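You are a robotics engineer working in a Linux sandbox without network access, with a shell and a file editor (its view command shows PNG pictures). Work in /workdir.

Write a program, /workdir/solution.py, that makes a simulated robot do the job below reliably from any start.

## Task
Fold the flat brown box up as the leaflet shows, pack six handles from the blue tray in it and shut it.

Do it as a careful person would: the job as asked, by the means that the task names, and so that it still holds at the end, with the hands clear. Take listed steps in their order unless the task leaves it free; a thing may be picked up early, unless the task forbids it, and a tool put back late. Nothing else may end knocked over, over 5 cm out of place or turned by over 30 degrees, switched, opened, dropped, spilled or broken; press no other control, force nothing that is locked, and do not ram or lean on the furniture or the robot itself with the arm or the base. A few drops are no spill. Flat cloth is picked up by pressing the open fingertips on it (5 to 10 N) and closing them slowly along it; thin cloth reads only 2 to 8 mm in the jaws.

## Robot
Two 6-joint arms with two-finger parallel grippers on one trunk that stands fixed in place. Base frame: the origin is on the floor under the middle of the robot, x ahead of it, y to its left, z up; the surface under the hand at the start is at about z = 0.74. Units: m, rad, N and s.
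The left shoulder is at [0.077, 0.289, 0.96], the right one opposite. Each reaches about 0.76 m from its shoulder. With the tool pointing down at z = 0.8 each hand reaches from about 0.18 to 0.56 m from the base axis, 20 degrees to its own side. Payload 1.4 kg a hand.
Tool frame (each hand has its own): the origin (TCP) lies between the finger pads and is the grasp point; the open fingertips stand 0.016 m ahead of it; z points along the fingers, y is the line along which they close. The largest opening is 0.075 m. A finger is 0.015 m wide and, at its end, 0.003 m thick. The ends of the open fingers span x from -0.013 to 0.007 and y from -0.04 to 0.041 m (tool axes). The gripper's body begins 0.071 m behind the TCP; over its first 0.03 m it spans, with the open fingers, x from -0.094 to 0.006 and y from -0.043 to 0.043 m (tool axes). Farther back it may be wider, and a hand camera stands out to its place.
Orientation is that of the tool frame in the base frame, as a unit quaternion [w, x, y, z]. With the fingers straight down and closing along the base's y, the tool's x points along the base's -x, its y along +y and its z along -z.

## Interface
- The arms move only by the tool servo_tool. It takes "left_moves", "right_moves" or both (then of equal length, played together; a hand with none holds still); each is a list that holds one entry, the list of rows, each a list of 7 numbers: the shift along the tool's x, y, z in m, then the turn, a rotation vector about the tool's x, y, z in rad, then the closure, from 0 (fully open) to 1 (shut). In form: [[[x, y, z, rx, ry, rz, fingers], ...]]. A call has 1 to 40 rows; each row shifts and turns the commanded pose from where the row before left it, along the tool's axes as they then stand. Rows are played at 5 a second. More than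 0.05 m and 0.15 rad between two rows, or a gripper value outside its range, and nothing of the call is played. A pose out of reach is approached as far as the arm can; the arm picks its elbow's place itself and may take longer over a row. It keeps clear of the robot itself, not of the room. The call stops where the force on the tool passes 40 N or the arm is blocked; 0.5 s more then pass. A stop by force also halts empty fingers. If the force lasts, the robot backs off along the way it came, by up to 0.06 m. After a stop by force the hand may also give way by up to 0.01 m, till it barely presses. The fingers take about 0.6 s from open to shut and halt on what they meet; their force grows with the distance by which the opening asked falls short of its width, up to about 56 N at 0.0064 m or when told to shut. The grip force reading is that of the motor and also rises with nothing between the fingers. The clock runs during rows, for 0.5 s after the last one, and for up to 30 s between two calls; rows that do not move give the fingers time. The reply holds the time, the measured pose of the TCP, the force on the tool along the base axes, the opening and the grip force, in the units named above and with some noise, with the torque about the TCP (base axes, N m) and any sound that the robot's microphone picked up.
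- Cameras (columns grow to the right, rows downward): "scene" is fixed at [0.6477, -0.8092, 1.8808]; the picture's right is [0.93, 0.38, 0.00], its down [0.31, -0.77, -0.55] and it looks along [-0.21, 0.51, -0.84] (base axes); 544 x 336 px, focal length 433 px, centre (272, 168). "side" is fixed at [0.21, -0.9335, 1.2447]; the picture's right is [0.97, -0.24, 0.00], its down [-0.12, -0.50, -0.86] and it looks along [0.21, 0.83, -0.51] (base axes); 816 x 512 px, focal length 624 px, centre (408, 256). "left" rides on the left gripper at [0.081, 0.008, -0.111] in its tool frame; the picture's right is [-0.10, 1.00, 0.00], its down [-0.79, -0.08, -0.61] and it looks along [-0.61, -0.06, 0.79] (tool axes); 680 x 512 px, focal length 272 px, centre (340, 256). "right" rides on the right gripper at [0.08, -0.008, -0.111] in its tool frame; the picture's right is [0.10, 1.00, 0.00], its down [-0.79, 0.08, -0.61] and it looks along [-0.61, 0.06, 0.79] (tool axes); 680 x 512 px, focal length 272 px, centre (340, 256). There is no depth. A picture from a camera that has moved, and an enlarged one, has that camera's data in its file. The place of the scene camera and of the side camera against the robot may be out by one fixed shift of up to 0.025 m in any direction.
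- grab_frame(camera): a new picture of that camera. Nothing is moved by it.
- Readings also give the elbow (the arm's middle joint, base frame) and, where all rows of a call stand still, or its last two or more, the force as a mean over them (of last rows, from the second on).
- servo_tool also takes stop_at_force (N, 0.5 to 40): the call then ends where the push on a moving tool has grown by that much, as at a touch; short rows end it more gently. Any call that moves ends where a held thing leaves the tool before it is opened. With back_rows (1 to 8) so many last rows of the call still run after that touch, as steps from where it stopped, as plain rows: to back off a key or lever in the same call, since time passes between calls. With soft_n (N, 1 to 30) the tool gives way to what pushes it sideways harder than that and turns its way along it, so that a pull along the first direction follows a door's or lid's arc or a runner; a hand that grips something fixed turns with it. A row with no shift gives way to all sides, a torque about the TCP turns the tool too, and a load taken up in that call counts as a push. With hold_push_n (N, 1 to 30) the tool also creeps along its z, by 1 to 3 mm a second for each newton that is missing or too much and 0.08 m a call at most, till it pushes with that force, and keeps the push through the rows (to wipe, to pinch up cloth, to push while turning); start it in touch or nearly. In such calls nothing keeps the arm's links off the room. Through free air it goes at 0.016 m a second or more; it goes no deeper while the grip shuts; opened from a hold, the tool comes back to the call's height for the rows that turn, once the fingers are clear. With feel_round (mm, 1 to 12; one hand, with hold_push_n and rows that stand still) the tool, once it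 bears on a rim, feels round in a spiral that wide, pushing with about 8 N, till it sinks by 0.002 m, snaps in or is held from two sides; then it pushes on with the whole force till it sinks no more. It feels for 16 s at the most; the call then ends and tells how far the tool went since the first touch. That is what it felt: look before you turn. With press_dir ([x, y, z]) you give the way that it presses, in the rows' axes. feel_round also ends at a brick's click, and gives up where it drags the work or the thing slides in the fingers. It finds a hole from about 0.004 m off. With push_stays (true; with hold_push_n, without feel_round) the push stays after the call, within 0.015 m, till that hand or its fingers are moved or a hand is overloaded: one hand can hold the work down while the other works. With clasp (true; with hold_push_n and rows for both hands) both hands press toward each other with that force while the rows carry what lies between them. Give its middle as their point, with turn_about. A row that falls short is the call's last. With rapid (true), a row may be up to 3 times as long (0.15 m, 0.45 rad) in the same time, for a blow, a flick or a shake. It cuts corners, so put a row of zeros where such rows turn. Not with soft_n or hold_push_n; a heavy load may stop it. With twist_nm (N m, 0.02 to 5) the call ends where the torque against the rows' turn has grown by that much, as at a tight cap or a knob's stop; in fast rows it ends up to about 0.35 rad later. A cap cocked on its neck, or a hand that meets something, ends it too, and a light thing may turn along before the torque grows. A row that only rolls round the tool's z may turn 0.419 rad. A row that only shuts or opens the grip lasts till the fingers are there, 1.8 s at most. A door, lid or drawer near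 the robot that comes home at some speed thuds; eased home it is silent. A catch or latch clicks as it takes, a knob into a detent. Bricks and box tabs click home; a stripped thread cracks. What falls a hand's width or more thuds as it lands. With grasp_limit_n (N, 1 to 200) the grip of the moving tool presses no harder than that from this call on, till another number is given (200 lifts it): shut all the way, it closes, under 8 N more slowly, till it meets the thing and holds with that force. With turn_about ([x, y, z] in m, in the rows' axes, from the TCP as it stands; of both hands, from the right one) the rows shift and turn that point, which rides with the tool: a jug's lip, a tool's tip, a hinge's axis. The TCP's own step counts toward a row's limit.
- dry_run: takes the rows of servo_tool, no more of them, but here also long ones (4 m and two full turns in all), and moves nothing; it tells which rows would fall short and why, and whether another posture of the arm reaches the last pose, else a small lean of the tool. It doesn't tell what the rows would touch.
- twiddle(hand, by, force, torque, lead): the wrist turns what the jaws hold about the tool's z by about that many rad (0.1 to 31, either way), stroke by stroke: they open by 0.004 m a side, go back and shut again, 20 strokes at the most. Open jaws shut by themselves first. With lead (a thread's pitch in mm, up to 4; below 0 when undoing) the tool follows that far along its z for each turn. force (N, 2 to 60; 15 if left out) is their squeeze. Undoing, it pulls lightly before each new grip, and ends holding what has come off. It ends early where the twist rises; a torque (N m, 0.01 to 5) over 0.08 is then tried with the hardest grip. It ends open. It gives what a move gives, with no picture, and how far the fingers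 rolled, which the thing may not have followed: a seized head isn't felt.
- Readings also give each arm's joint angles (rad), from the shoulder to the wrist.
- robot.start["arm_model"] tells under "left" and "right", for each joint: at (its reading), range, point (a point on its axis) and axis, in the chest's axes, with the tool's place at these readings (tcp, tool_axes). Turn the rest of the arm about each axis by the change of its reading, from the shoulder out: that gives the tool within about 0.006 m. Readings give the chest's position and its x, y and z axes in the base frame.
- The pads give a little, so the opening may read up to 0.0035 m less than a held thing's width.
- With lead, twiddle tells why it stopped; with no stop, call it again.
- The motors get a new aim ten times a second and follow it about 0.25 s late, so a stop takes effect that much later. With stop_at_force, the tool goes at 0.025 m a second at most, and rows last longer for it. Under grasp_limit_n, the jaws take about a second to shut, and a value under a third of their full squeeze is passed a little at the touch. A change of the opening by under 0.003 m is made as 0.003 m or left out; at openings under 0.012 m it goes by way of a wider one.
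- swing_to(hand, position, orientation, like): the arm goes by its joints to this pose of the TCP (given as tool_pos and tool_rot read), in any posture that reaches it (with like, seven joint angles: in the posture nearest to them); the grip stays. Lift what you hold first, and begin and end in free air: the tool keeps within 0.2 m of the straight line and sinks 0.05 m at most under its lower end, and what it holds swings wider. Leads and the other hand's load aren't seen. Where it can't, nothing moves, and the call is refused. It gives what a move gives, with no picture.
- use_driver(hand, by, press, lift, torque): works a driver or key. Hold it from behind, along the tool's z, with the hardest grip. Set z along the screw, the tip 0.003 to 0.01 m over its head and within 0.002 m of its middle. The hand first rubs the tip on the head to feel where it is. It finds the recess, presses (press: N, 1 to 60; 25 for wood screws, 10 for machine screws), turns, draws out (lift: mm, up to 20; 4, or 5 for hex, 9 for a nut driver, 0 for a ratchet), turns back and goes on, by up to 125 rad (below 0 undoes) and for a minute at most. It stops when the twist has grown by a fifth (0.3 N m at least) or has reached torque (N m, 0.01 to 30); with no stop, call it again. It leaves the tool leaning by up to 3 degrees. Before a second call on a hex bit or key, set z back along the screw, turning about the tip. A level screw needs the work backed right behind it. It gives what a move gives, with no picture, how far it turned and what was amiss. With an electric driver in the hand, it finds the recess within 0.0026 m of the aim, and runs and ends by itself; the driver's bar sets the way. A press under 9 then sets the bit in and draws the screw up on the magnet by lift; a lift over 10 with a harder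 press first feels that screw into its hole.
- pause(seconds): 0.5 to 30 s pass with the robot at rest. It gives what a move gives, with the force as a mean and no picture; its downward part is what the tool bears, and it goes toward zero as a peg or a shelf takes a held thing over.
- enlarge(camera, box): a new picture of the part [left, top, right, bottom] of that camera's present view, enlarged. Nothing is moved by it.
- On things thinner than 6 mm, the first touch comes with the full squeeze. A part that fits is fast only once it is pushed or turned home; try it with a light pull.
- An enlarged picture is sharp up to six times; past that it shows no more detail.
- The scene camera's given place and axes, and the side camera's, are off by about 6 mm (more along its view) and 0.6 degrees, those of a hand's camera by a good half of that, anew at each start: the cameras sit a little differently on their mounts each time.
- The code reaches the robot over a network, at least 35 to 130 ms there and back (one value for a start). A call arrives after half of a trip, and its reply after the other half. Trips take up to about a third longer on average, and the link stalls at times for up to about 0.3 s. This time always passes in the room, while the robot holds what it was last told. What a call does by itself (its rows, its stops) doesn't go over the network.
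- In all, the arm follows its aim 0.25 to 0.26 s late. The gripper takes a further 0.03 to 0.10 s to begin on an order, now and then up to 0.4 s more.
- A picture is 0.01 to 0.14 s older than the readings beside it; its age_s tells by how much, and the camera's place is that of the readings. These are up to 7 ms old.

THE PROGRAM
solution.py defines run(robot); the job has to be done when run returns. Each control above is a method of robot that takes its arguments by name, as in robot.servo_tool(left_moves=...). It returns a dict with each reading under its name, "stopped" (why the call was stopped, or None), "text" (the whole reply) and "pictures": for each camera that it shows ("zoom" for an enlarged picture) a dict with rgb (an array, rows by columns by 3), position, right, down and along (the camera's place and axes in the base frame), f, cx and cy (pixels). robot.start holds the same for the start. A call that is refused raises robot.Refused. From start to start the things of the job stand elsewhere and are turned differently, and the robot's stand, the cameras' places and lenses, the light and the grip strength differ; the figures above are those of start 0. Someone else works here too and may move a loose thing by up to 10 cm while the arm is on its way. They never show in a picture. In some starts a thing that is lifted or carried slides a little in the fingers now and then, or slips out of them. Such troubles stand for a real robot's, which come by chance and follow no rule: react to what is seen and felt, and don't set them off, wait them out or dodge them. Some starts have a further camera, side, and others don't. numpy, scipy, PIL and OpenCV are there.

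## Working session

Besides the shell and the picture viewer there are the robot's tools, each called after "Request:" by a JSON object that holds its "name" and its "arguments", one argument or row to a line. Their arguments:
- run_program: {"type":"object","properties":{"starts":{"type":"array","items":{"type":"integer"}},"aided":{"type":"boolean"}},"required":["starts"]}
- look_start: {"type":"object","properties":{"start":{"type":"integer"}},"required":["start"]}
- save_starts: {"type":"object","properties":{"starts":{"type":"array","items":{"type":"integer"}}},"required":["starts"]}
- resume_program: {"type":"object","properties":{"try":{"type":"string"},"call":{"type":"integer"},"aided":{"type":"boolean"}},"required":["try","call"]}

Start 0 reads:
clock: 0.0
left_tool_pos: [0.315, 0.1071, 0.9527]
left_tool_rot: [-0.002, 0.002, 1.0, -0.001]
left_wrist_force: [0.0, 0.2, 0.1]
left_torque: [-0.03, 0.0, -0.01]
left_finger_gap: 0.0751
left_grasp_force: 0.1
left_joint angles: [0.571, 0.326, 0.0, 1.553, 1.264, 1.567, 0.569]
left_elbow: [0.1479, 0.2429, 1.2101]
right_tool_pos: [0.3081, -0.13, 0.9529]
right_tool_rot: [0.001, 0.001, 1.0, 0.004]
right_wrist_force: [0.9, 0.7, -1.0]
right_torque: [0.0, 0.0, -0.01]
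right_finger_gap: 0.0751
right_grasp_force: 0.0
right_joint angles: [0.525, 0.251, 0.0, 1.649, 1.237, 1.566, 0.527]
right_elbow: [0.1339, -0.257, 1.2158]
chest position: [-0.0001, -0.0001, 0.96]
chest axes: [[1.0, 0.0, 0.0], [0.0, 1.0, 0.0], [0.0, 0.0, 1.0]]
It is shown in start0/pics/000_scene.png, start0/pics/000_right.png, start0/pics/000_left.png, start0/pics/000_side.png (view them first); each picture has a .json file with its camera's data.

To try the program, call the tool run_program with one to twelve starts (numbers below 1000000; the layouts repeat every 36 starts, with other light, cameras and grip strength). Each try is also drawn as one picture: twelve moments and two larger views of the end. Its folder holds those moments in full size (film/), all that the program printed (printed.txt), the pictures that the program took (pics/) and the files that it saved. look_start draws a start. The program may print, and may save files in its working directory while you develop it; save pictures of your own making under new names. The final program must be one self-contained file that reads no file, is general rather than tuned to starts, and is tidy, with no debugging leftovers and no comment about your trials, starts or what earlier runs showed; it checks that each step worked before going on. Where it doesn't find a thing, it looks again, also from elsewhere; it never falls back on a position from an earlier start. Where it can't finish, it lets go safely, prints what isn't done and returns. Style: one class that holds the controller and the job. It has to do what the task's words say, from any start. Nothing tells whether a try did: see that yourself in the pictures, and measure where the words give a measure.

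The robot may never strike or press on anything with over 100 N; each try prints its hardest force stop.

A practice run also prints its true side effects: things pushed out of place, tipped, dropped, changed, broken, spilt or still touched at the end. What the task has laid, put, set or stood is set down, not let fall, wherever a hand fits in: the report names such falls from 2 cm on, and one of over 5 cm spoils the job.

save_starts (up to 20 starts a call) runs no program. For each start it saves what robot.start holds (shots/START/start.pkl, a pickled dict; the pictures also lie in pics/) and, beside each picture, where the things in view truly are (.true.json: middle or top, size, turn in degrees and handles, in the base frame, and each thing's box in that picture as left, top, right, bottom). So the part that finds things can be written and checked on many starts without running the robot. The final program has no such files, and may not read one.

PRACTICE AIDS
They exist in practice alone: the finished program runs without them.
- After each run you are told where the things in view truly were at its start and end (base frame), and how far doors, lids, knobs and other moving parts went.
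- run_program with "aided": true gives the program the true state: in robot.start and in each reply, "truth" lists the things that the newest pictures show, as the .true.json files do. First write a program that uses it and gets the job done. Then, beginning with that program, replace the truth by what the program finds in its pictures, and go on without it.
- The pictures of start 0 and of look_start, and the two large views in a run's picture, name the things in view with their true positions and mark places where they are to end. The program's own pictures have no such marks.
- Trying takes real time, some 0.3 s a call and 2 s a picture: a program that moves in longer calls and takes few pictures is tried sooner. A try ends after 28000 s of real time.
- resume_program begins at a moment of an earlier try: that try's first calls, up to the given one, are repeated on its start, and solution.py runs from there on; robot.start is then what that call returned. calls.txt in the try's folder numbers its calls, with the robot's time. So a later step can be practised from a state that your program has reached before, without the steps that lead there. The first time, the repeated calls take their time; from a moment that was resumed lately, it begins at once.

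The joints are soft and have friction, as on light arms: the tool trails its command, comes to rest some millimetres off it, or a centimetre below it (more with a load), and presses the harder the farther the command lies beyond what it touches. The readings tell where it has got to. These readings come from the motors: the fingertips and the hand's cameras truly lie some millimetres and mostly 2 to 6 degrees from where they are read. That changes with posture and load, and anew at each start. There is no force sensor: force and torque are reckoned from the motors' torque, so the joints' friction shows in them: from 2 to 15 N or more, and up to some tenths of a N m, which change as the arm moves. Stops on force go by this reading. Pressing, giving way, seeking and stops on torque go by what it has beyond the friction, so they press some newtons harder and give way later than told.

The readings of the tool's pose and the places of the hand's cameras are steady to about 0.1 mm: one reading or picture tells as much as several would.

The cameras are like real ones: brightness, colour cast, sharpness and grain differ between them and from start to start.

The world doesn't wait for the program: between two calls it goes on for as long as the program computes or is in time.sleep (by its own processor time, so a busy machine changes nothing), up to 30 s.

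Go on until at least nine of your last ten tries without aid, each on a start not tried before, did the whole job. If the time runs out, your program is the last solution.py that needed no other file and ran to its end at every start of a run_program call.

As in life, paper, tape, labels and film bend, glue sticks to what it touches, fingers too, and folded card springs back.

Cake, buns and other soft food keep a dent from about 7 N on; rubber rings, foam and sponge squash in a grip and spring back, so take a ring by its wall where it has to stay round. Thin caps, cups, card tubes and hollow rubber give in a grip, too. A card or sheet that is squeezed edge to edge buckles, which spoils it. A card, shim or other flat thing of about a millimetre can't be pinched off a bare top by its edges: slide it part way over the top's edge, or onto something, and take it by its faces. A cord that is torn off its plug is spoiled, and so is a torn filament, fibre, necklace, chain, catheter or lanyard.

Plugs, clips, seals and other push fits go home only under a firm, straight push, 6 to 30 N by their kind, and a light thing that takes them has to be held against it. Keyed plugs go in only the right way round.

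```bash
cd /workdir && ls -laR . | head -60 && cat start0/pics/*.json | head -100; nproc; free -g; python3 -V
```

```text
.:
total 16
drwxr-xr-x  4 agent agent 4096 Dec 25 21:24 .
drwxr-xr-x 22 root  root  4096 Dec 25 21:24 ..
drwxr-xr-x  2 agent agent 4096 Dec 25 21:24 pics
drwxr-xr-x  3 agent agent 4096 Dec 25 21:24 start0

./pics:
total 8
drwxr-xr-x 2 agent agent 4096 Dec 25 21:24 .
drwxr-xr-x 4 agent agent 4096 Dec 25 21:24 ..

./start0:
total 12
drwxr-xr-x 3 agent agent 4096 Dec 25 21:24 .
drwxr-xr-x 4 agent agent 4096 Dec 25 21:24 ..
drwxr-xr-x 2 agent agent 4096 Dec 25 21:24 pics

./start0/pics:
total 1888
drwxr-xr-x 2 agent agent   4096 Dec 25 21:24 .
drwxr-xr-x 3 agent agent   4096 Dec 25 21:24 ..
-rw-r--r-- 1 agent agent    199 Jan  1  1970 000_left.json
-rw-r--r-- 1 agent agent 509321 Jan  1  1970 000_left.png
-rw-r--r-- 1 agent agent    199 Jan  1  1970 000_right.json
-rw-r--r-- 1 agent agent 419432 Jan  1  1970 000_right.png
-rw-r--r-- 1 agent agent    198 Jan  1  1970 000_scene.json
-rw-r--r-- 1 agent agent 314616 Jan  1  1970 000_scene.png
-rw-r--r-- 1 agent agent    197 Jan  1  1970 000_side.json
-rw-r--r-- 1 agent agent 657306 Jan  1  1970 000_side.png
{"position": [0.2348, 0.1158, 1.0639], "right": [0.0998, 0.995, -0.0022], "down": [0.7891, -0.0777, 0.6093], "along": [0.6061, -0.0625, -0.7929], "f": 272.2, "cx": 340.0, "cy": 256.0, "age_s": 0.051}{"position": [0.2278, -0.1378, 1.0633], "right": [-0.0954, 0.9954, 0.0065], "down": [0.7867, 0.0714, 0.6132], "along": [0.6099, 0.0637, -0.7899], "f": 272.2, "cx": 340.0, "cy": 256.0, "age_s": 0.035}{"position": [0.6477, -0.8092, 1.8808], "right": [0.9265, 0.3762, 0.0], "down": [0.3142, -0.7739, -0.5498], "along": [-0.2068, 0.5094, -0.8353], "f": 432.8, "cx": 272.0, "cy": 168.0, "age_s": 0.042}{"position": [0.21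, -0.9335, 1.2447], "right": [0.9704, -0.2416, 0.0], "down": [-0.1238, -0.4971, -0.8588], "along": [0.2075, 0.8334, -0.5123], "f": 623.9, "cx": 408.0, "cy": 256.0, "age_s": 0.029}2
               total        used        free      shared  buff/cache   available
Mem:               3           0           3           0           0           3
Swap:              0           0           0
Python 3.13.15
```

View /workdir/start0/pics/000_scene.png

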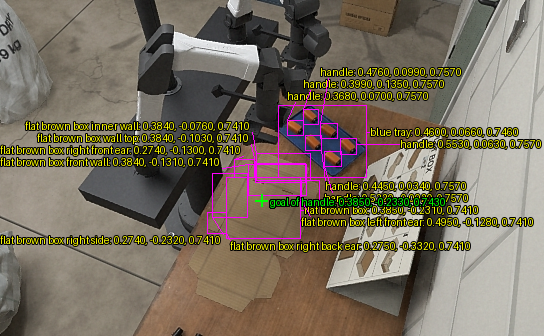

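View /workdir/start0/pics/000_side.png

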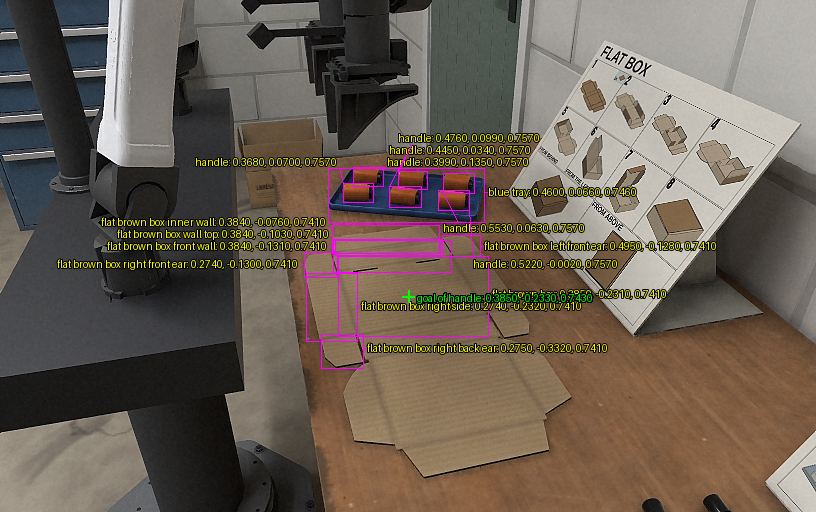

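View /workdir/start0/pics/000_left.png

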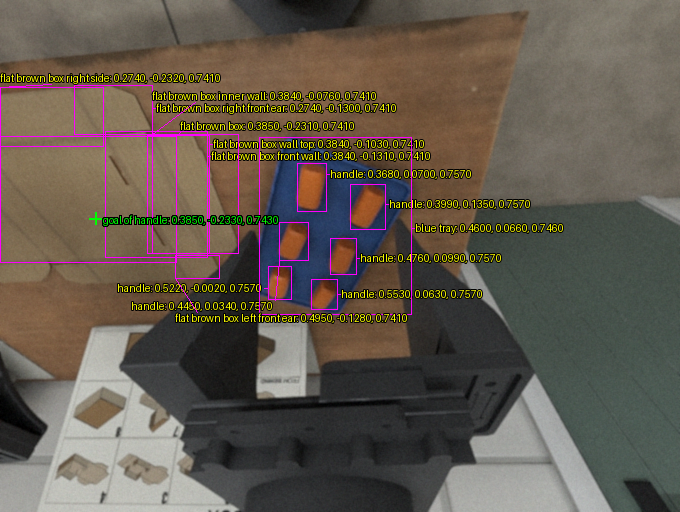

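View /workdir/start0/pics/000_right.png

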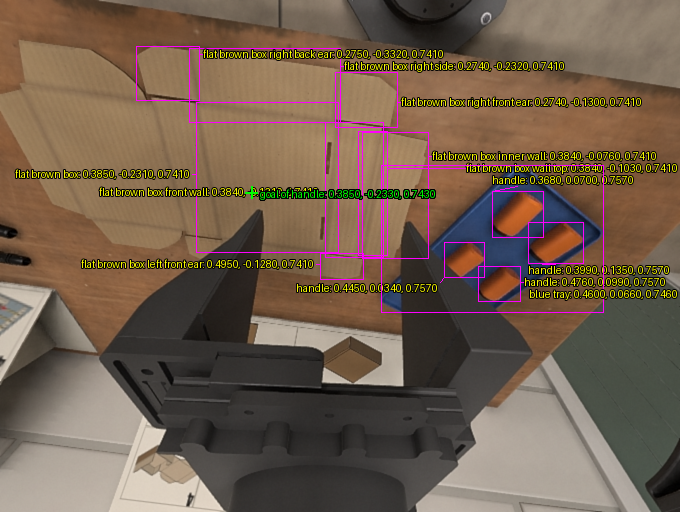

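Request:
{"name": "save_starts", "arguments": {
  "starts": [0,1,2,3,4,5,6,7,8,9,10,11,12,13,14,15,16,17,18,19]
}}

```text
shots/0: start.pkl, pics/000_scene.true.json, pics/000_right.true.json, pics/000_left.true.json, pics/000_side.true.json
shots/1: start.pkl, pics/000_scene.true.json, pics/000_right.true.json, pics/000_left.true.json, pics/000_side.true.json
shots/2: start.pkl, pics/000_scene.true.json, pics/000_right.true.json, pics/000_left.true.json, pics/000_side.true.json
shots/3: start.pkl, pics/000_scene.true.json, pics/000_right.true.json, pics/000_left.true.json, pics/000_side.true.json
shots/4: start.pkl, pics/000_scene.true.json, pics/000_right.true.json, pics/000_left.true.json, pics/000_side.true.json
shots/5: start.pkl, pics/000_scene.true.json, pics/000_right.true.json, pics/000_left.true.json, pics/000_side.true.json
shots/6: start.pkl, pics/000_scene.true.json, pics/000_right.true.json, pics/000_left.true.json, pics/000_side.true.json
shots/7: start.pkl, pics/000_scene.true.json, pics/000_right.true.json, pics/000_left.true.json, pics/000_side.true.json
shots/8: start.pkl, pics/000_scene.true.json, pics/000_right.true.json, pics/000_left.true.json, pics/000_side.true.json
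shots/9: start.pkl, pics/000_scene.true.json, pics/000_right.true.json, pics/000_left.true.json, pics/000_side.true.json
shots/10: start.pkl, pics/000_scene.true.json, pics/000_right.true.json, pics/000_left.true.json, pics/000_side.true.json
shots/11: start.pkl, pics/000_scene.true.json, pics/000_right.true.json, pics/000_left.true.json, pics/000_side.true.json
shots/12: start.pkl, pics/000_scene.true.json, pics/000_right.true.json, pics/000_left.true.json, pics/000_side.true.json
shots/13: start.pkl, pics/000_scene.true.json, pics/000_right.true.json, pics/000_left.true.json, pics/000_side.true.json
shots/14: start.pkl, pics/000_scene.true.json, pics/000_right.true.json, pics/000_left.true.json, pics/000_side.true.json
shots/15: start.pkl, pics/000_scene.true.json, pics/000_right.true.json, pics/000_left.true.json, pics/000_side.true.json
shots/16: start.pkl, pics/000_scene.true.json, pics/000_right.true.json, pics/000_left.true.json, pics/000_side.true.json
shots/17: start.pkl, pics/000_scene.true.json, pics/000_right.true.json, pics/000_left.true.json, pics/000_side.true.json
shots/18: start.pkl, pics/000_scene.true.json, pics/000_right.true.json, pics/000_left.true.json, pics/000_side.true.json
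shots/19: start.pkl, pics/000_scene.true.json, pics/000_right.true.json, pics/000_left.true.json, pics/000_side.true.json
```

```bash
cd /workdir && ls -R shots | head -40; cat shots/0/pics/*side*.true.json
```

```text
shots:
0
1
10
11
12
13
14
15
16
17
18
19
2
3
4
5
6
7
8
9

shots/0:
pics
start.pkl

shots/0/pics:
000_left.json
000_left.png
000_left.true.json
000_right.json
000_right.png
000_right.true.json
000_scene.json
000_scene.png
000_scene.true.json
000_side.json
000_side.png
000_side.true.json

{"time_s": 0.0, "things": [{"name": "flat brown box", "centre": [0.385, -0.231, 0.741], "size": [0.173, 0.153, 0.003], "yaw": -180.0, "tilt": 0, "foot_top_z": [0.74, 0.743], "box": [338, 256, 488, 336]}, {"name": "handle", "centre": [0.368, 0.07, 0.757], "size": [0.028, 0.052, 0.028], "yaw": 73.0, "tilt": 2, "foot_top_z": [0.742, 0.772], "box": [343, 183, 373, 202]}, {"name": "flat brown box inside", "top": [0.385, -0.233, 0.743], "size": [0.146, 0.116], "yaw": -180.0}, {"name": "handle", "centre": [0.399, 0.135, 0.757], "size": [0.028, 0.052, 0.028], "yaw": 63.0, "tilt": 2, "foot_top_z": [0.742, 0.772], "box": [353, 167, 383, 186]}, {"name": "handle", "centre": [0.445, 0.034, 0.757], "size": [0.028, 0.052, 0.028], "yaw": 62.0, "tilt": 2, "foot_top_z": [0.742, 0.772], "box": [389, 186, 421, 207]}, {"name": "handle", "centre": [0.476, 0.099, 0.757], "size": [0.028, 0.052, 0.028], "yaw": 70.0, "tilt": 2, "foot_top_z": [0.742, 0.772], "box": [398, 171, 427, 189]}, {"name": "handle", "centre": [0.553, 0.063, 0.757], "size": [0.028, 0.052, 0.028], "yaw": 59.0, "tilt": 2, "foot_top_z": [0.742, 0.772], "box": [443, 173, 474, 193]}, {"name": "handle", "centre": [0.522, -0.002, 0.757], "size": [0.028, 0.052, 0.028], "yaw": 69.0, "tilt": 2, "foot_top_z": [0.742, 0.772], "box": [438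, 190, 469, 210]}, {"name": "flat brown box right front ear", "centre": [0.274, -0.13, 0.741], "handles": [[0.278, -0.107, 0.741]], "moves": "turns", "axis": [1.0, 0.01, 0.0], "pivot": [0.273, -0.159, 0.741], "now": -0.0, "shut_open": [90.0, 0.0], "box": [304, 252, 337, 277]}, {"name": "flat brown box front wall", "centre": [0.384, -0.131, 0.741], "moves": "turns", "axis": [1.0, 0.01, 0.0], "pivot": [0.384, -0.155, 0.741], "now": -0.0, "shut_open": [90.0, 0.0], "box": [333, 240, 451, 272]}, {"name": "flat brown box wall top", "centre": [0.384, -0.103, 0.741], "moves": "turns", "axis": [1.0, 0.01, 0.0], "pivot": [0.384, -0.107, 0.741], "now": -0.0, "shut_open": [90.0, 0.0], "box": [335, 239, 440, 255]}, {"name": "flat brown box inner wall", "centre": [0.384, -0.076, 0.741], "handles": [[0.384, -0.061, 0.741]], "moves": "turns", "axis": [1.0, 0.01, 0.0], "pivot": [0.384, -0.1, 0.741], "now": 0.0, "shut_open": [90.0, 0.0], "box": [332, 225, 439, 253]}, {"name": "flat brown box right side", "centre": [0.274, -0.232, 0.741], "moves": "turns", "axis": [-0.01, 1.0, 0.0], "pivot": [0.298, -0.232, 0.741], "now": 0.0, "shut_open": [90.0, 0.0], "box": [306, 273, 357, 341]}, {"name": "blue tray", "centre": [0.46, 0.066, 0.746], "size": [0.16, 0.26, 0.013], "yaw": 65.0, "tilt": 0, "foot_top_z": [0.74, 0.753], "box": [328, 168, 484, 222]}, {"name": "flat brown box left front ear", "centre": [0.495, -0.128, 0.741], "handles": [[0.485, -0.105, 0.741]], "moves": "turns", "axis": [1.0, 0.01, 0.0], "pivot": [0.495, -0.157, 0.741], "now": -0.0, "shut_open": [90.0, 0.0], "box": [442, 235, 480, 256]}, {"name": "flat brown box right back ear", "centre": [0.275, -0.332, 0.741], "handles": [[0.279, -0.353, 0.741]], "moves": "turns", "axis": [-1.0, -0.01, 0.0], "pivot": [0.274, -0.305, 0.741], "now":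 0.0, "shut_open": [90.0, 0.0], "box": [321, 334, 363, 368]}]}
```

```bash
cd /workdir && python3 -c "
import pickle,glob,json
for s in range(20):
    d=pickle.load(open(f'shots/{s}/start.pkl','rb'))
    if s==0:
        print(d.keys()); print(d['text']); print(d['arm_model'])
    th={}
    for f in glob.glob(f'shots/{s}/pics/*.true.json'):
        for t in json.load(open(f))['things']:
            th.setdefault(t['name'],t)
    b=th['flat brown box'];tr=th['blue tray']
    print(s,list(d['pictures'].keys()),b['centre'],b['size'],b['yaw'],'tray',tr['centre'],tr['size'],tr['yaw'],th['handle']['size'], d['chest position'])
    if s==0: print(th.keys())
"
python3 -c "
from PIL import Image
ims=[Image.open(f'/workdir/shots/{s}/pics/000_scene.png') for s in range(20)]
W,H=ims[0].size
o=Image.new('RGB',(W*4,H*5))
for i,im in enumerate(ims): o.paste(im,((i%4)*W,(i//4)*H))
o.save('/tmp/m.png')
"
```

```text
dict_keys(['stopped', 'text', 'clock', 'left_tool_pos', 'left_tool_rot', 'left_wrist_force', 'left_torque', 'left_finger_gap', 'left_grasp_force', 'left_joint angles', 'left_elbow', 'right_tool_pos', 'right_tool_rot', 'right_wrist_force', 'right_torque', 'right_finger_gap', 'right_grasp_force', 'right_joint angles', 'right_elbow', 'chest position', 'chest axes', 'pictures', 'arm_model'])
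clock: 0.0
left_tool_pos: [0.315, 0.1071, 0.9527]
left_tool_rot: [-0.002, 0.002, 1.0, -0.001]
left_wrist_force: [0.0, 0.2, 0.1]
left_torque: [-0.03, 0.0, -0.01]
left_finger_gap: 0.0751
left_grasp_force: 0.1
left_joint angles: [0.571, 0.326, 0.0, 1.553, 1.264, 1.567, 0.569]
left_elbow: [0.1479, 0.2429, 1.2101]
right_tool_pos: [0.3081, -0.13, 0.9529]
right_tool_rot: [0.001, 0.001, 1.0, 0.004]
right_wrist_force: [0.9, 0.7, -1.0]
right_torque: [0.0, 0.0, -0.01]
right_finger_gap: 0.0751
right_grasp_force: 0.0
right_joint angles: [0.525, 0.251, 0.0, 1.649, 1.237, 1.566, 0.527]
right_elbow: [0.1339, -0.257, 1.2158]
chest position: [-0.0001, -0.0001, 0.96]
chest axes: [[1.0, 0.0, 0.0], [0.0, 1.0, 0.0], [0.0, 0.0, 1.0]]
{'left': {'at': [0.5716, 0.32568, 0.0, 1.55299, 1.26414, 1.56713, 0.56863], 'range': [[-2.58309, 3.01942], [-1.53589, 2.05949], [0.0, 0.0], [0.03491, 3.05433], [-1.53589, 1.53589], [0.03491, 3.10669], [-2.05949, 2.05949]], 'point': [[0.06, 0.3, -0.0409], [0.0768, 0.2892, 0.0], [0.0768, 0.2892, 0.0], [0.1478, 0.2435, 0.2501], [0.3595, 0.1073, 0.2331], [0.3927, 0.086, 0.159], [0.3593, 0.1073, 0.1238]], 'axis': [[0.0, 0.0, -1.0], [0.5409, 0.8411, 0.0], [0.0, 0.0, 0.0], [0.5409, 0.8411, 0.0], [0.5409, 0.8411, 0.0], [0.8411, -0.5409, -0.0011], [0.003, 0.0025, 1.0]], 'slides': [False, False, False, False, False, False, False], 'tcp': [0.315, 0.1071, -0.0071], 'tool_axes': [[-1.0, 0.0029, 0.003], [0.0029, 1.0, -0.0025], [-0.003, -0.0025, -1.0]]}, 'right': {'at': [0.52447, 0.25098, 0.0, 1.64846, 1.23709, 1.56608, 0.52709], 'range': [[-2.58309, 3.01942], [-1.53589, 2.05949], [0.0, 0.0], [0.03491, 3.05433], [-1.53589, 1.53589], [0.03491, 3.10669], [-2.05949, 2.05949]], 'point': [[0.06, -0.3, -0.0409], [0.0773, -0.29, 0.0], [0.0773, -0.29, 0.0], [0.1341, -0.2571, 0.2557], [0.3515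, -0.1313, 0.2334], [0.3861, -0.1114, 0.1596], [0.3519, -0.1309, 0.1241]], 'axis': [[0.0, 0.0, 1.0], [-0.5008, 0.8656, 0.0], [0.0, 0.0, 0.0], [-0.5008, 0.8656, 0.0], [-0.5008, 0.8656, 0.0], [-0.8656, -0.5008, -0.005], [0.002, 0.0066, -1.0]], 'slides': [False, False, False, False, False, False, False], 'tcp': [0.3082, -0.1299, -0.007], 'tool_axes': [[-1.0, 0.0026, -0.0019], [0.0026, 1.0, 0.0066], [0.002, 0.0066, -1.0]]}}
0 ['scene', 'right', 'left', 'side'] [0.385, -0.231, 0.741] [0.173, 0.153, 0.003] -180.0 tray [0.46, 0.066, 0.746] [0.16, 0.26, 0.013] 65.0 [0.028, 0.052, 0.028] [-0.0001, -0.0001, 0.96]
dict_keys(['flat brown box', 'handle', 'flat brown box inside', 'flat brown box right front ear', 'flat brown box front wall', 'flat brown box wall top', 'flat brown box inner wall', 'flat brown box right side', 'blue tray', 'flat brown box left front ear', 'flat brown box right back ear'])Traceback (most recent call last):
  File "<string>", line 11, in <module>
    b=th['flat brown box'];tr=th['blue tray']
                              ~~^^^^^^^^^^^^^
KeyError: 'blue tray'
```

View /tmp/m.png

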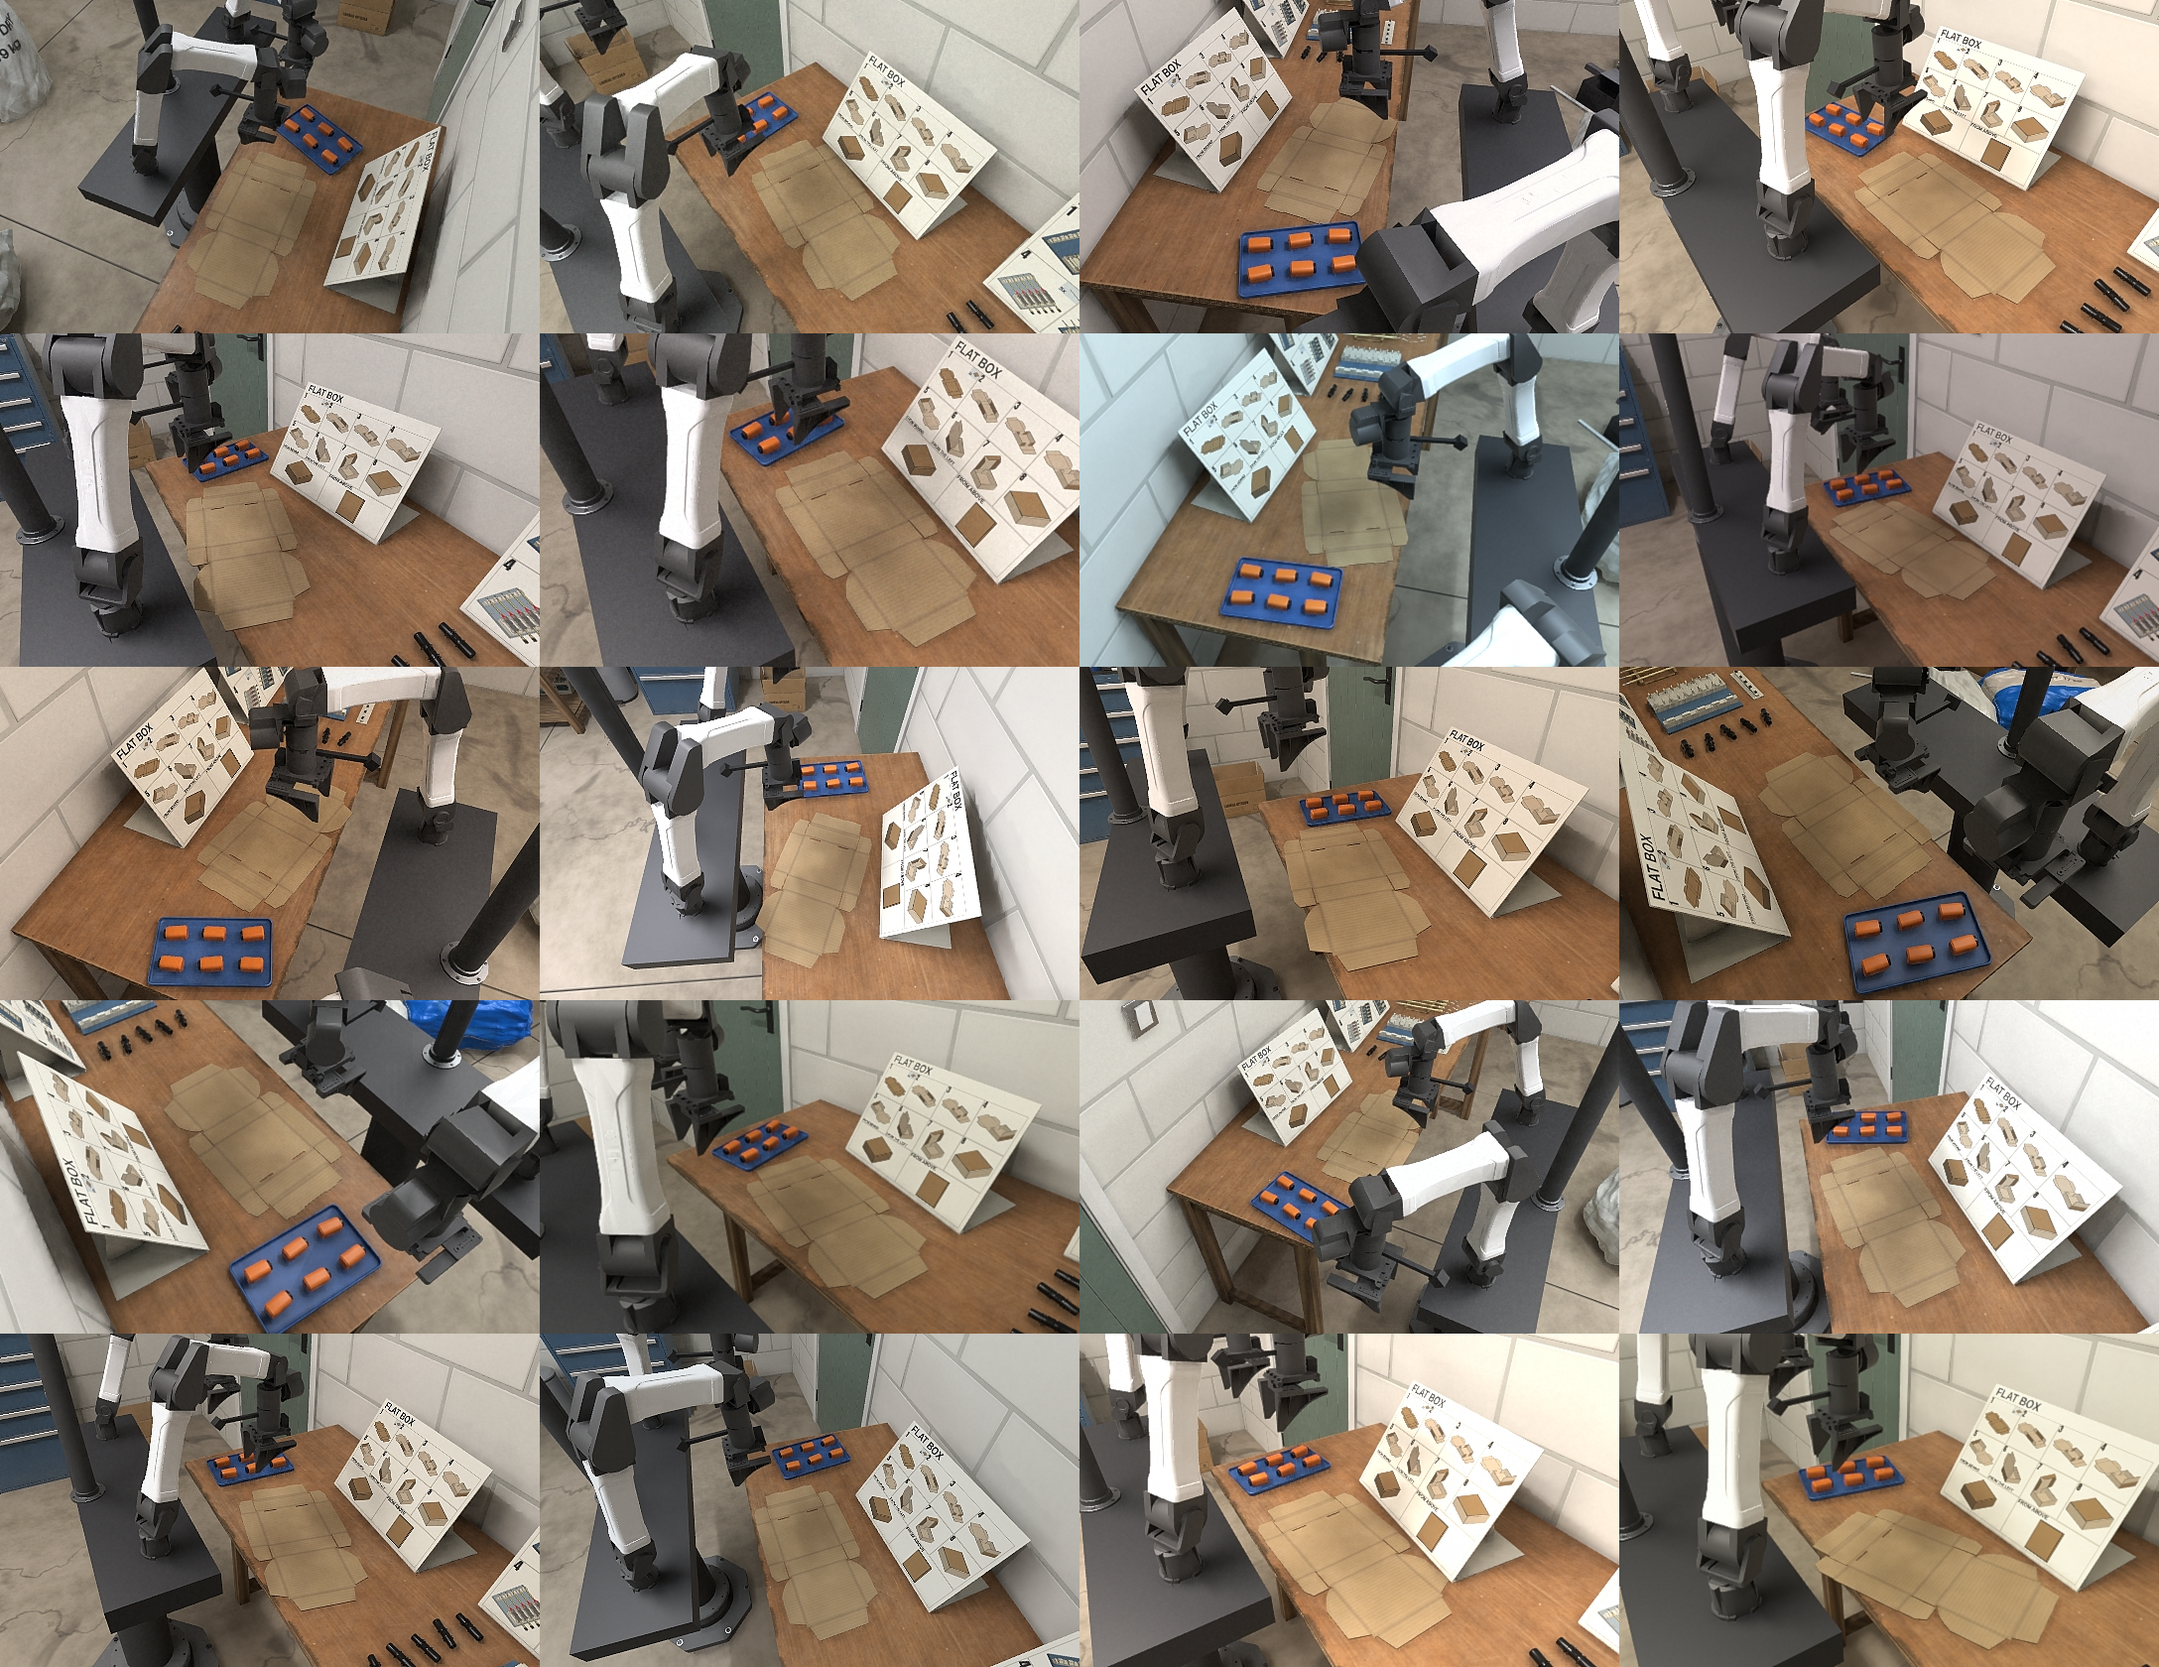

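```bash
cd /workdir && python3 -c "
import pickle,glob,json
names=set()
for s in range(20):
    d=pickle.load(open(f'shots/{s}/start.pkl','rb'))
    th={}
    for f in glob.glob(f'shots/{s}/pics/*.true.json'):
        for t in json.load(open(f))['things']:
            th.setdefault(t['name'],t)
    names|=set(th)
    b=th.get('flat brown box',{});tr=th.get('blue tray',{})
    print(s,len(d['pictures']),b.get('centre'),b.get('size'),b.get('yaw'),'tray',tr.get('centre'),tr.get('yaw'),th.get('handle',{}).get('size'), d['chest position'], d['left_tool_pos'],d['right_tool_pos'])
print(names)
"
cat > solution.py <<'E'
def run(robot):
    robot.enlarge(camera='side', box=[560,30,720,150])
    robot.enlarge(camera='side', box=[640,90,800,210])
    robot.enlarge(camera='side', box=[500,100,660,220])
    robot.enlarge(camera='side', box=[570,170,730,290])
    robot.enlarge(camera='side', box=[295,215,515,355])
    robot.enlarge(camera='side', box=[330,310,590,490])
    robot.enlarge(camera='right', box=[0,20,440,300])
    robot.enlarge(camera='side', box=[320,150,490,240])
E
```

```text
0 4 [0.385, -0.231, 0.741] [0.173, 0.153, 0.003] -180.0 tray [0.46, 0.066, 0.746] 65.0 [0.028, 0.052, 0.028] [-0.0001, -0.0001, 0.96] [0.315, 0.1071, 0.9527] [0.3081, -0.13, 0.9529]
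1 4 [0.52, -0.174, 0.741] [0.173, 0.153, 0.003] 171.0 tray None None [0.028, 0.052, 0.028] [0.0001, -0.0002, 0.9598] [0.2483, 0.4778, 0.9825] [0.3226, -0.0872, 0.9514]
2 4 [0.499, -0.175, 0.741] [0.173, 0.153, 0.003] 167.0 tray None None [0.028, 0.052, 0.028] [-0.0001, 0.0001, 0.96] [0.2565, 0.4705, 1.0166] [0.3538, -0.1751, 0.9513]
3 4 [0.418, -0.295, 0.741] [0.173, 0.153, 0.003] -180.0 tray None None [0.028, 0.052, 0.028] [-0.0, -0.0, 0.9599] [0.2778, 0.4388, 0.9905] [0.334, -0.2073, 0.9524]
4 4 [0.368, -0.062, 0.741] [0.173, 0.153, 0.003] 162.0 tray [0.473, 0.252, 0.746] -86.0 [0.028, 0.052, 0.028] [0.0, 0.0, 0.9601] [0.3607, 0.2946, 0.9504] [0.27, -0.0323, 0.9514]
5 4 [0.43, -0.17, 0.741] [0.173, 0.153, 0.003] 180.0 tray None None [0.028, 0.052, 0.028] [0.0001, -0.0, 0.9602] [0.2851, 0.1738, 1.0159] [0.3214, -0.0871, 0.9512]
6 4 [0.475, -0.174, 0.741] [0.173, 0.153, 0.003] -161.0 tray None None [0.028, 0.052, 0.028] [0.0001, -0.0002, 0.9601] [0.3088, 0.5427, 0.9547] [0.3185, -0.0976, 0.9516]
7 4 [0.405, -0.168, 0.741] [0.173, 0.153, 0.003] -167.0 tray [0.463, 0.102, 0.746] 84.0 [0.028, 0.052, 0.028] [0.0001, -0.0002, 0.96] [0.3459, 0.1931, 0.9519] [0.3055, -0.1344, 0.9743]
8 4 [0.441, -0.203, 0.741] [0.173, 0.153, 0.003] 166.0 tray None None [0.028, 0.052, 0.028] [-0.0, -0.0001, 0.96] [0.2612, 0.4652, 0.9735] [0.299, -0.147, 1.0159]
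9 4 [0.412, -0.144, 0.741] [0.173, 0.153, 0.003] 157.0 tray None None [0.028, 0.052, 0.028] [0.0001, -0.0, 0.9598] [0.2804, 0.5722, 0.952] [0.2688, -0.0455, 0.9509]
10 4 [0.405, -0.232, 0.741] [0.173, 0.153, 0.003] 171.0 tray [0.517, 0.026, 0.746] 83.0 [0.028, 0.052, 0.028] [-0.0001, 0.0, 0.9599] [0.322, 0.0906, 0.9512] [0.2918, -0.1622, 1.0054]
11 4 [0.354, -0.103, 0.741] [0.173, 0.153, 0.003] -177.0 tray None None [0.028, 0.052, 0.028] [-0.0001, 0.0, 0.96] [0.2778, 0.2812, 0.9934] [0.2719, -0.0077, 0.9519]
12 4 [0.395, -0.096, 0.741] [0.173, 0.153, 0.003] -176.0 tray [0.492, 0.187, 0.746] -93.0 [0.028, 0.052, 0.028] [-0.0002, -0.0001, 0.96] [0.3644, 0.2996, 0.9508] [0.2711, -0.0247, 0.9514]
13 4 [0.506, -0.15, 0.741] [0.173, 0.153, 0.003] 167.0 tray [0.565, 0.143, 0.746] -82.0 [0.028, 0.052, 0.028] [-0.0, -0.0001, 0.9599] [0.3422, 0.2425, 0.9508] [0.2661, -0.0568, 0.9517]
14 4 [0.506, -0.101, 0.741] [0.173, 0.153, 0.003] 177.0 tray None None [0.028, 0.052, 0.028] [0.0001, 0.0, 0.9599] [0.2258, 0.5029, 1.0109] [0.3223, -0.0851, 0.9512]
15 4 [0.403, -0.123, 0.741] [0.173, 0.153, 0.003] -172.0 tray [0.442, 0.165, 0.746] -106.0 [0.028, 0.052, 0.028] [0.0002, 0.0, 0.96] [0.3293, 0.2159, 0.9878] [0.2686, -0.047, 0.952]
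16 4 [0.447, -0.228, 0.741] [0.173, 0.153, 0.003] 167.0 tray [0.461, 0.097, 0.746] -94.0 [0.028, 0.052, 0.028] [-0.0001, -0.0001, 0.9599] [0.3546, 0.1779, 0.953] [0.3491, -0.1836, 0.9512]
17 4 [0.473, -0.205, 0.741] [0.173, 0.153, 0.003] -177.0 tray None None [0.028, 0.052, 0.028] [0.0003, -0.0001, 0.9601] [0.2947, 0.1566, 1.0142] [0.3091, -0.1243, 0.9718]
18 4 [0.377, -0.239, 0.741] [0.173, 0.153, 0.003] -177.0 tray [0.396, 0.103, 0.746] -85.0 [0.028, 0.052, 0.028] [0.0002, 0.0, 0.9601] [0.3041, 0.1387, 0.9941] [0.3046, -0.1364, 1.0142]
19 4 [0.409, -0.238, 0.741] [0.173, 0.153, 0.003] -158.0 tray [0.484, 0.107, 0.746] 77.0 [0.028, 0.052, 0.028] [-0.0, -0.0, 0.9601] [0.2999, 0.1473, 1.0152] [0.3132, -0.1134, 0.9515]
{'flat brown box right side', 'flat brown box right front ear', 'flat brown box left front ear', 'flat brown box front wall', 'flat brown box wall top', 'flat brown box', 'flat brown box right lid wing', 'flat brown box inside', 'flat brown box back wall', 'flat brown box inner wall', 'flat brown box lid', 'handle', 'flat brown box right back ear', 'blue tray', 'flat brown box left side'}
```

Request:
{"name": "run_program", "arguments": {
  "starts": [0],
  "aided": true
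}}

```text
start 0: the program ran to its end; ended at 1 s after 8 calls; force stops 0; side effects: none; picture: runs/002_start0/film.png
truly, at the start (base frame, m): flat brown box middle [0.385, -0.231, 0.741], turned -180.0 degrees; handle middle [0.368, 0.07, 0.757], turned 73.0 degrees; flat brown box inside top [0.385, -0.233, 0.743], turned -180.0 degrees; handle middle [0.399, 0.135, 0.757], turned 63.0 degrees; handle middle [0.445, 0.034, 0.757], turned 62.0 degrees; handle middle [0.476, 0.099, 0.757], turned 70.0 degrees; handle middle [0.553, 0.063, 0.757], turned 59.0 degrees; handle middle [0.522, -0.002, 0.757], turned 69.0 degrees; flat brown box right front ear middle [0.274, -0.13, 0.741], turned to -0.0 degrees (shut 90.0, open 0.0); flat brown box front wall middle [0.384, -0.131, 0.741], turned to -0.0 degrees (shut 90.0, open 0.0); flat brown box wall top middle [0.384, -0.103, 0.741], turned to -0.0 degrees (shut 90.0, open 0.0); flat brown box inner wall middle [0.384, -0.076, 0.741], turned to 0.0 degrees (shut 90.0, open 0.0); flat brown box right side middle [0.274, -0.232, 0.741], turned to 0.0 degrees (shut 90.0, open 0.0); blue tray middle [0.46, 0.066, 0.746], turned 65.0 degrees; flat brown box left front ear middle [0.495, -0.128, 0.741], turned to -0.0 degrees (shut 90.0, open 0.0); flat brown box right back ear middle [0.275, -0.332, 0.741], turned to 0.0 degrees (shut 90.0, open 0.0)
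truly, at the end (base frame, m): flat brown box middle [0.385, -0.231, 0.741], turned -180.0 degrees; handle middle [0.368, 0.07, 0.757], turned 73.0 degrees; flat brown box inside top [0.385, -0.233, 0.743], turned -180.0 degrees; handle middle [0.399, 0.135, 0.757], turned 63.0 degrees; handle middle [0.445, 0.034, 0.757], turned 62.0 degrees; handle middle [0.476, 0.099, 0.757], turned 70.0 degrees; handle middle [0.553, 0.063, 0.757], turned 59.0 degrees; handle middle [0.522, -0.002, 0.757], turned 69.0 degrees; flat brown box right front ear middle [0.274, -0.13, 0.741], turned to -0.0 degrees (shut 90.0, open 0.0); flat brown box front wall middle [0.384, -0.131, 0.741], turned to -0.0 degrees (shut 90.0, open 0.0); flat brown box wall top middle [0.384, -0.103, 0.741], turned to -0.0 degrees (shut 90.0, open 0.0); flat brown box inner wall middle [0.384, -0.076, 0.741], turned to 0.0 degrees (shut 90.0, open 0.0); flat brown box right side middle [0.274, -0.232, 0.741], turned to 0.0 degrees (shut 90.0, open 0.0); blue tray middle [0.46, 0.066, 0.746], turned 65.0 degrees; flat brown box left front ear middle [0.495, -0.128, 0.741], turned to -0.0 degrees (shut 90.0, open 0.0); flat brown box right back ear middle [0.275, -0.332, 0.741], turned to 0.0 degrees (shut 90.0, open 0.0)
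truly, parts that move: flat brown box right front ear turns from 90 (shut) to 0 (open) degrees: -0 at the start, -0 to -0 on the way, -0 at the end; flat brown box front wall turns from 90 (shut) to 0 (open) degrees: -0 at the start, -0 to -0 on the way, -0 at the end; flat brown box wall top turns from 90 (shut) to 0 (open) degrees: -0 at the start, -0 to -0 on the way, -0 at the end; flat brown box inner wall turns from 90 (shut) to 0 (open) degrees: 0 at the start, 0 to 0 on the way, 0 at the end; flat brown box right side turns from 90 (shut) to 0 (open) degrees: 0 at the start, 0 to 0 on the way, 0 at the end; flat brown box left front ear turns from 90 (shut) to 0 (open) degrees: -0 at the start, -0 to -0 on the way, -0 at the end; flat brown box right back ear turns from 90 (shut) to 0 (open) degrees: 0 at the start, 0 to 0 on the way, 0 at the end
```

```bash
cd /workdir; ls -R runs/002_start0; cat runs/002_start0/calls.txt; python3 -c "
from PIL import Image
import glob
fs=sorted(glob.glob('runs/002_start0/pics/*zoom*.png'))
for f in fs: print(f,Image.open(f).size)
ims=[Image.open(f) for f in fs[:4]]
W,H=ims[0].size
o=Image.new('RGB',(W*2,H*2))
for i,im in enumerate(ims): o.paste(im,((i%2)*W,(i//2)*H))
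o.save('/tmp/m.png')
ims=[Image.open(f) for f in fs[4:]]
W,H=max(i.size[0] for i in ims),max(i.size[1] for i in ims)
o=Image.new('RGB',(W*2,H*2))
for i,im in enumerate(ims): o.paste(im,((i%2)*W,(i//2)*H))
o.save('/tmp/m2.png')
"
```

```text
runs/002_start0:
calls.txt
film
film.png
pics
printed.txt
solution.py

runs/002_start0/film:
00_0s.png
01_0s.png
02_0s.png
03_0s.png
04_0s.png
05_0s.png
06_1s.png
07_1s.png
08_1s.png
09_1s.png
10_1s.png
11_1s.png

runs/002_start0/pics:
000_left.json
000_left.png
000_right.json
000_right.png
000_scene.json
000_scene.png
000_side.json
000_side.png
001_zoom.json
001_zoom.png
002_zoom.json
002_zoom.png
003_zoom.json
003_zoom.png
004_zoom.json
004_zoom.png
005_zoom.json
005_zoom.png
006_zoom.json
006_zoom.png
007_zoom.json
007_zoom.png
008_zoom.json
008_zoom.png
1 0.2 s enlarge
2 0.3 s enlarge
3 0.5 s enlarge
4 0.6 s enlarge
5 0.7 s enlarge
6 0.8 s enlarge
7 0.9 s enlarge
8 1.0 s enlarge
runs/002_start0/pics/001_zoom.png (816, 512)
runs/002_start0/pics/002_zoom.png (816, 512)
runs/002_start0/pics/003_zoom.png (816, 512)
runs/002_start0/pics/004_zoom.png (816, 512)
runs/002_start0/pics/005_zoom.png (816, 512)
runs/002_start0/pics/006_zoom.png (816, 512)
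runs/002_start0/pics/007_zoom.png (680, 512)
runs/002_start0/pics/008_zoom.png (816, 512)
```

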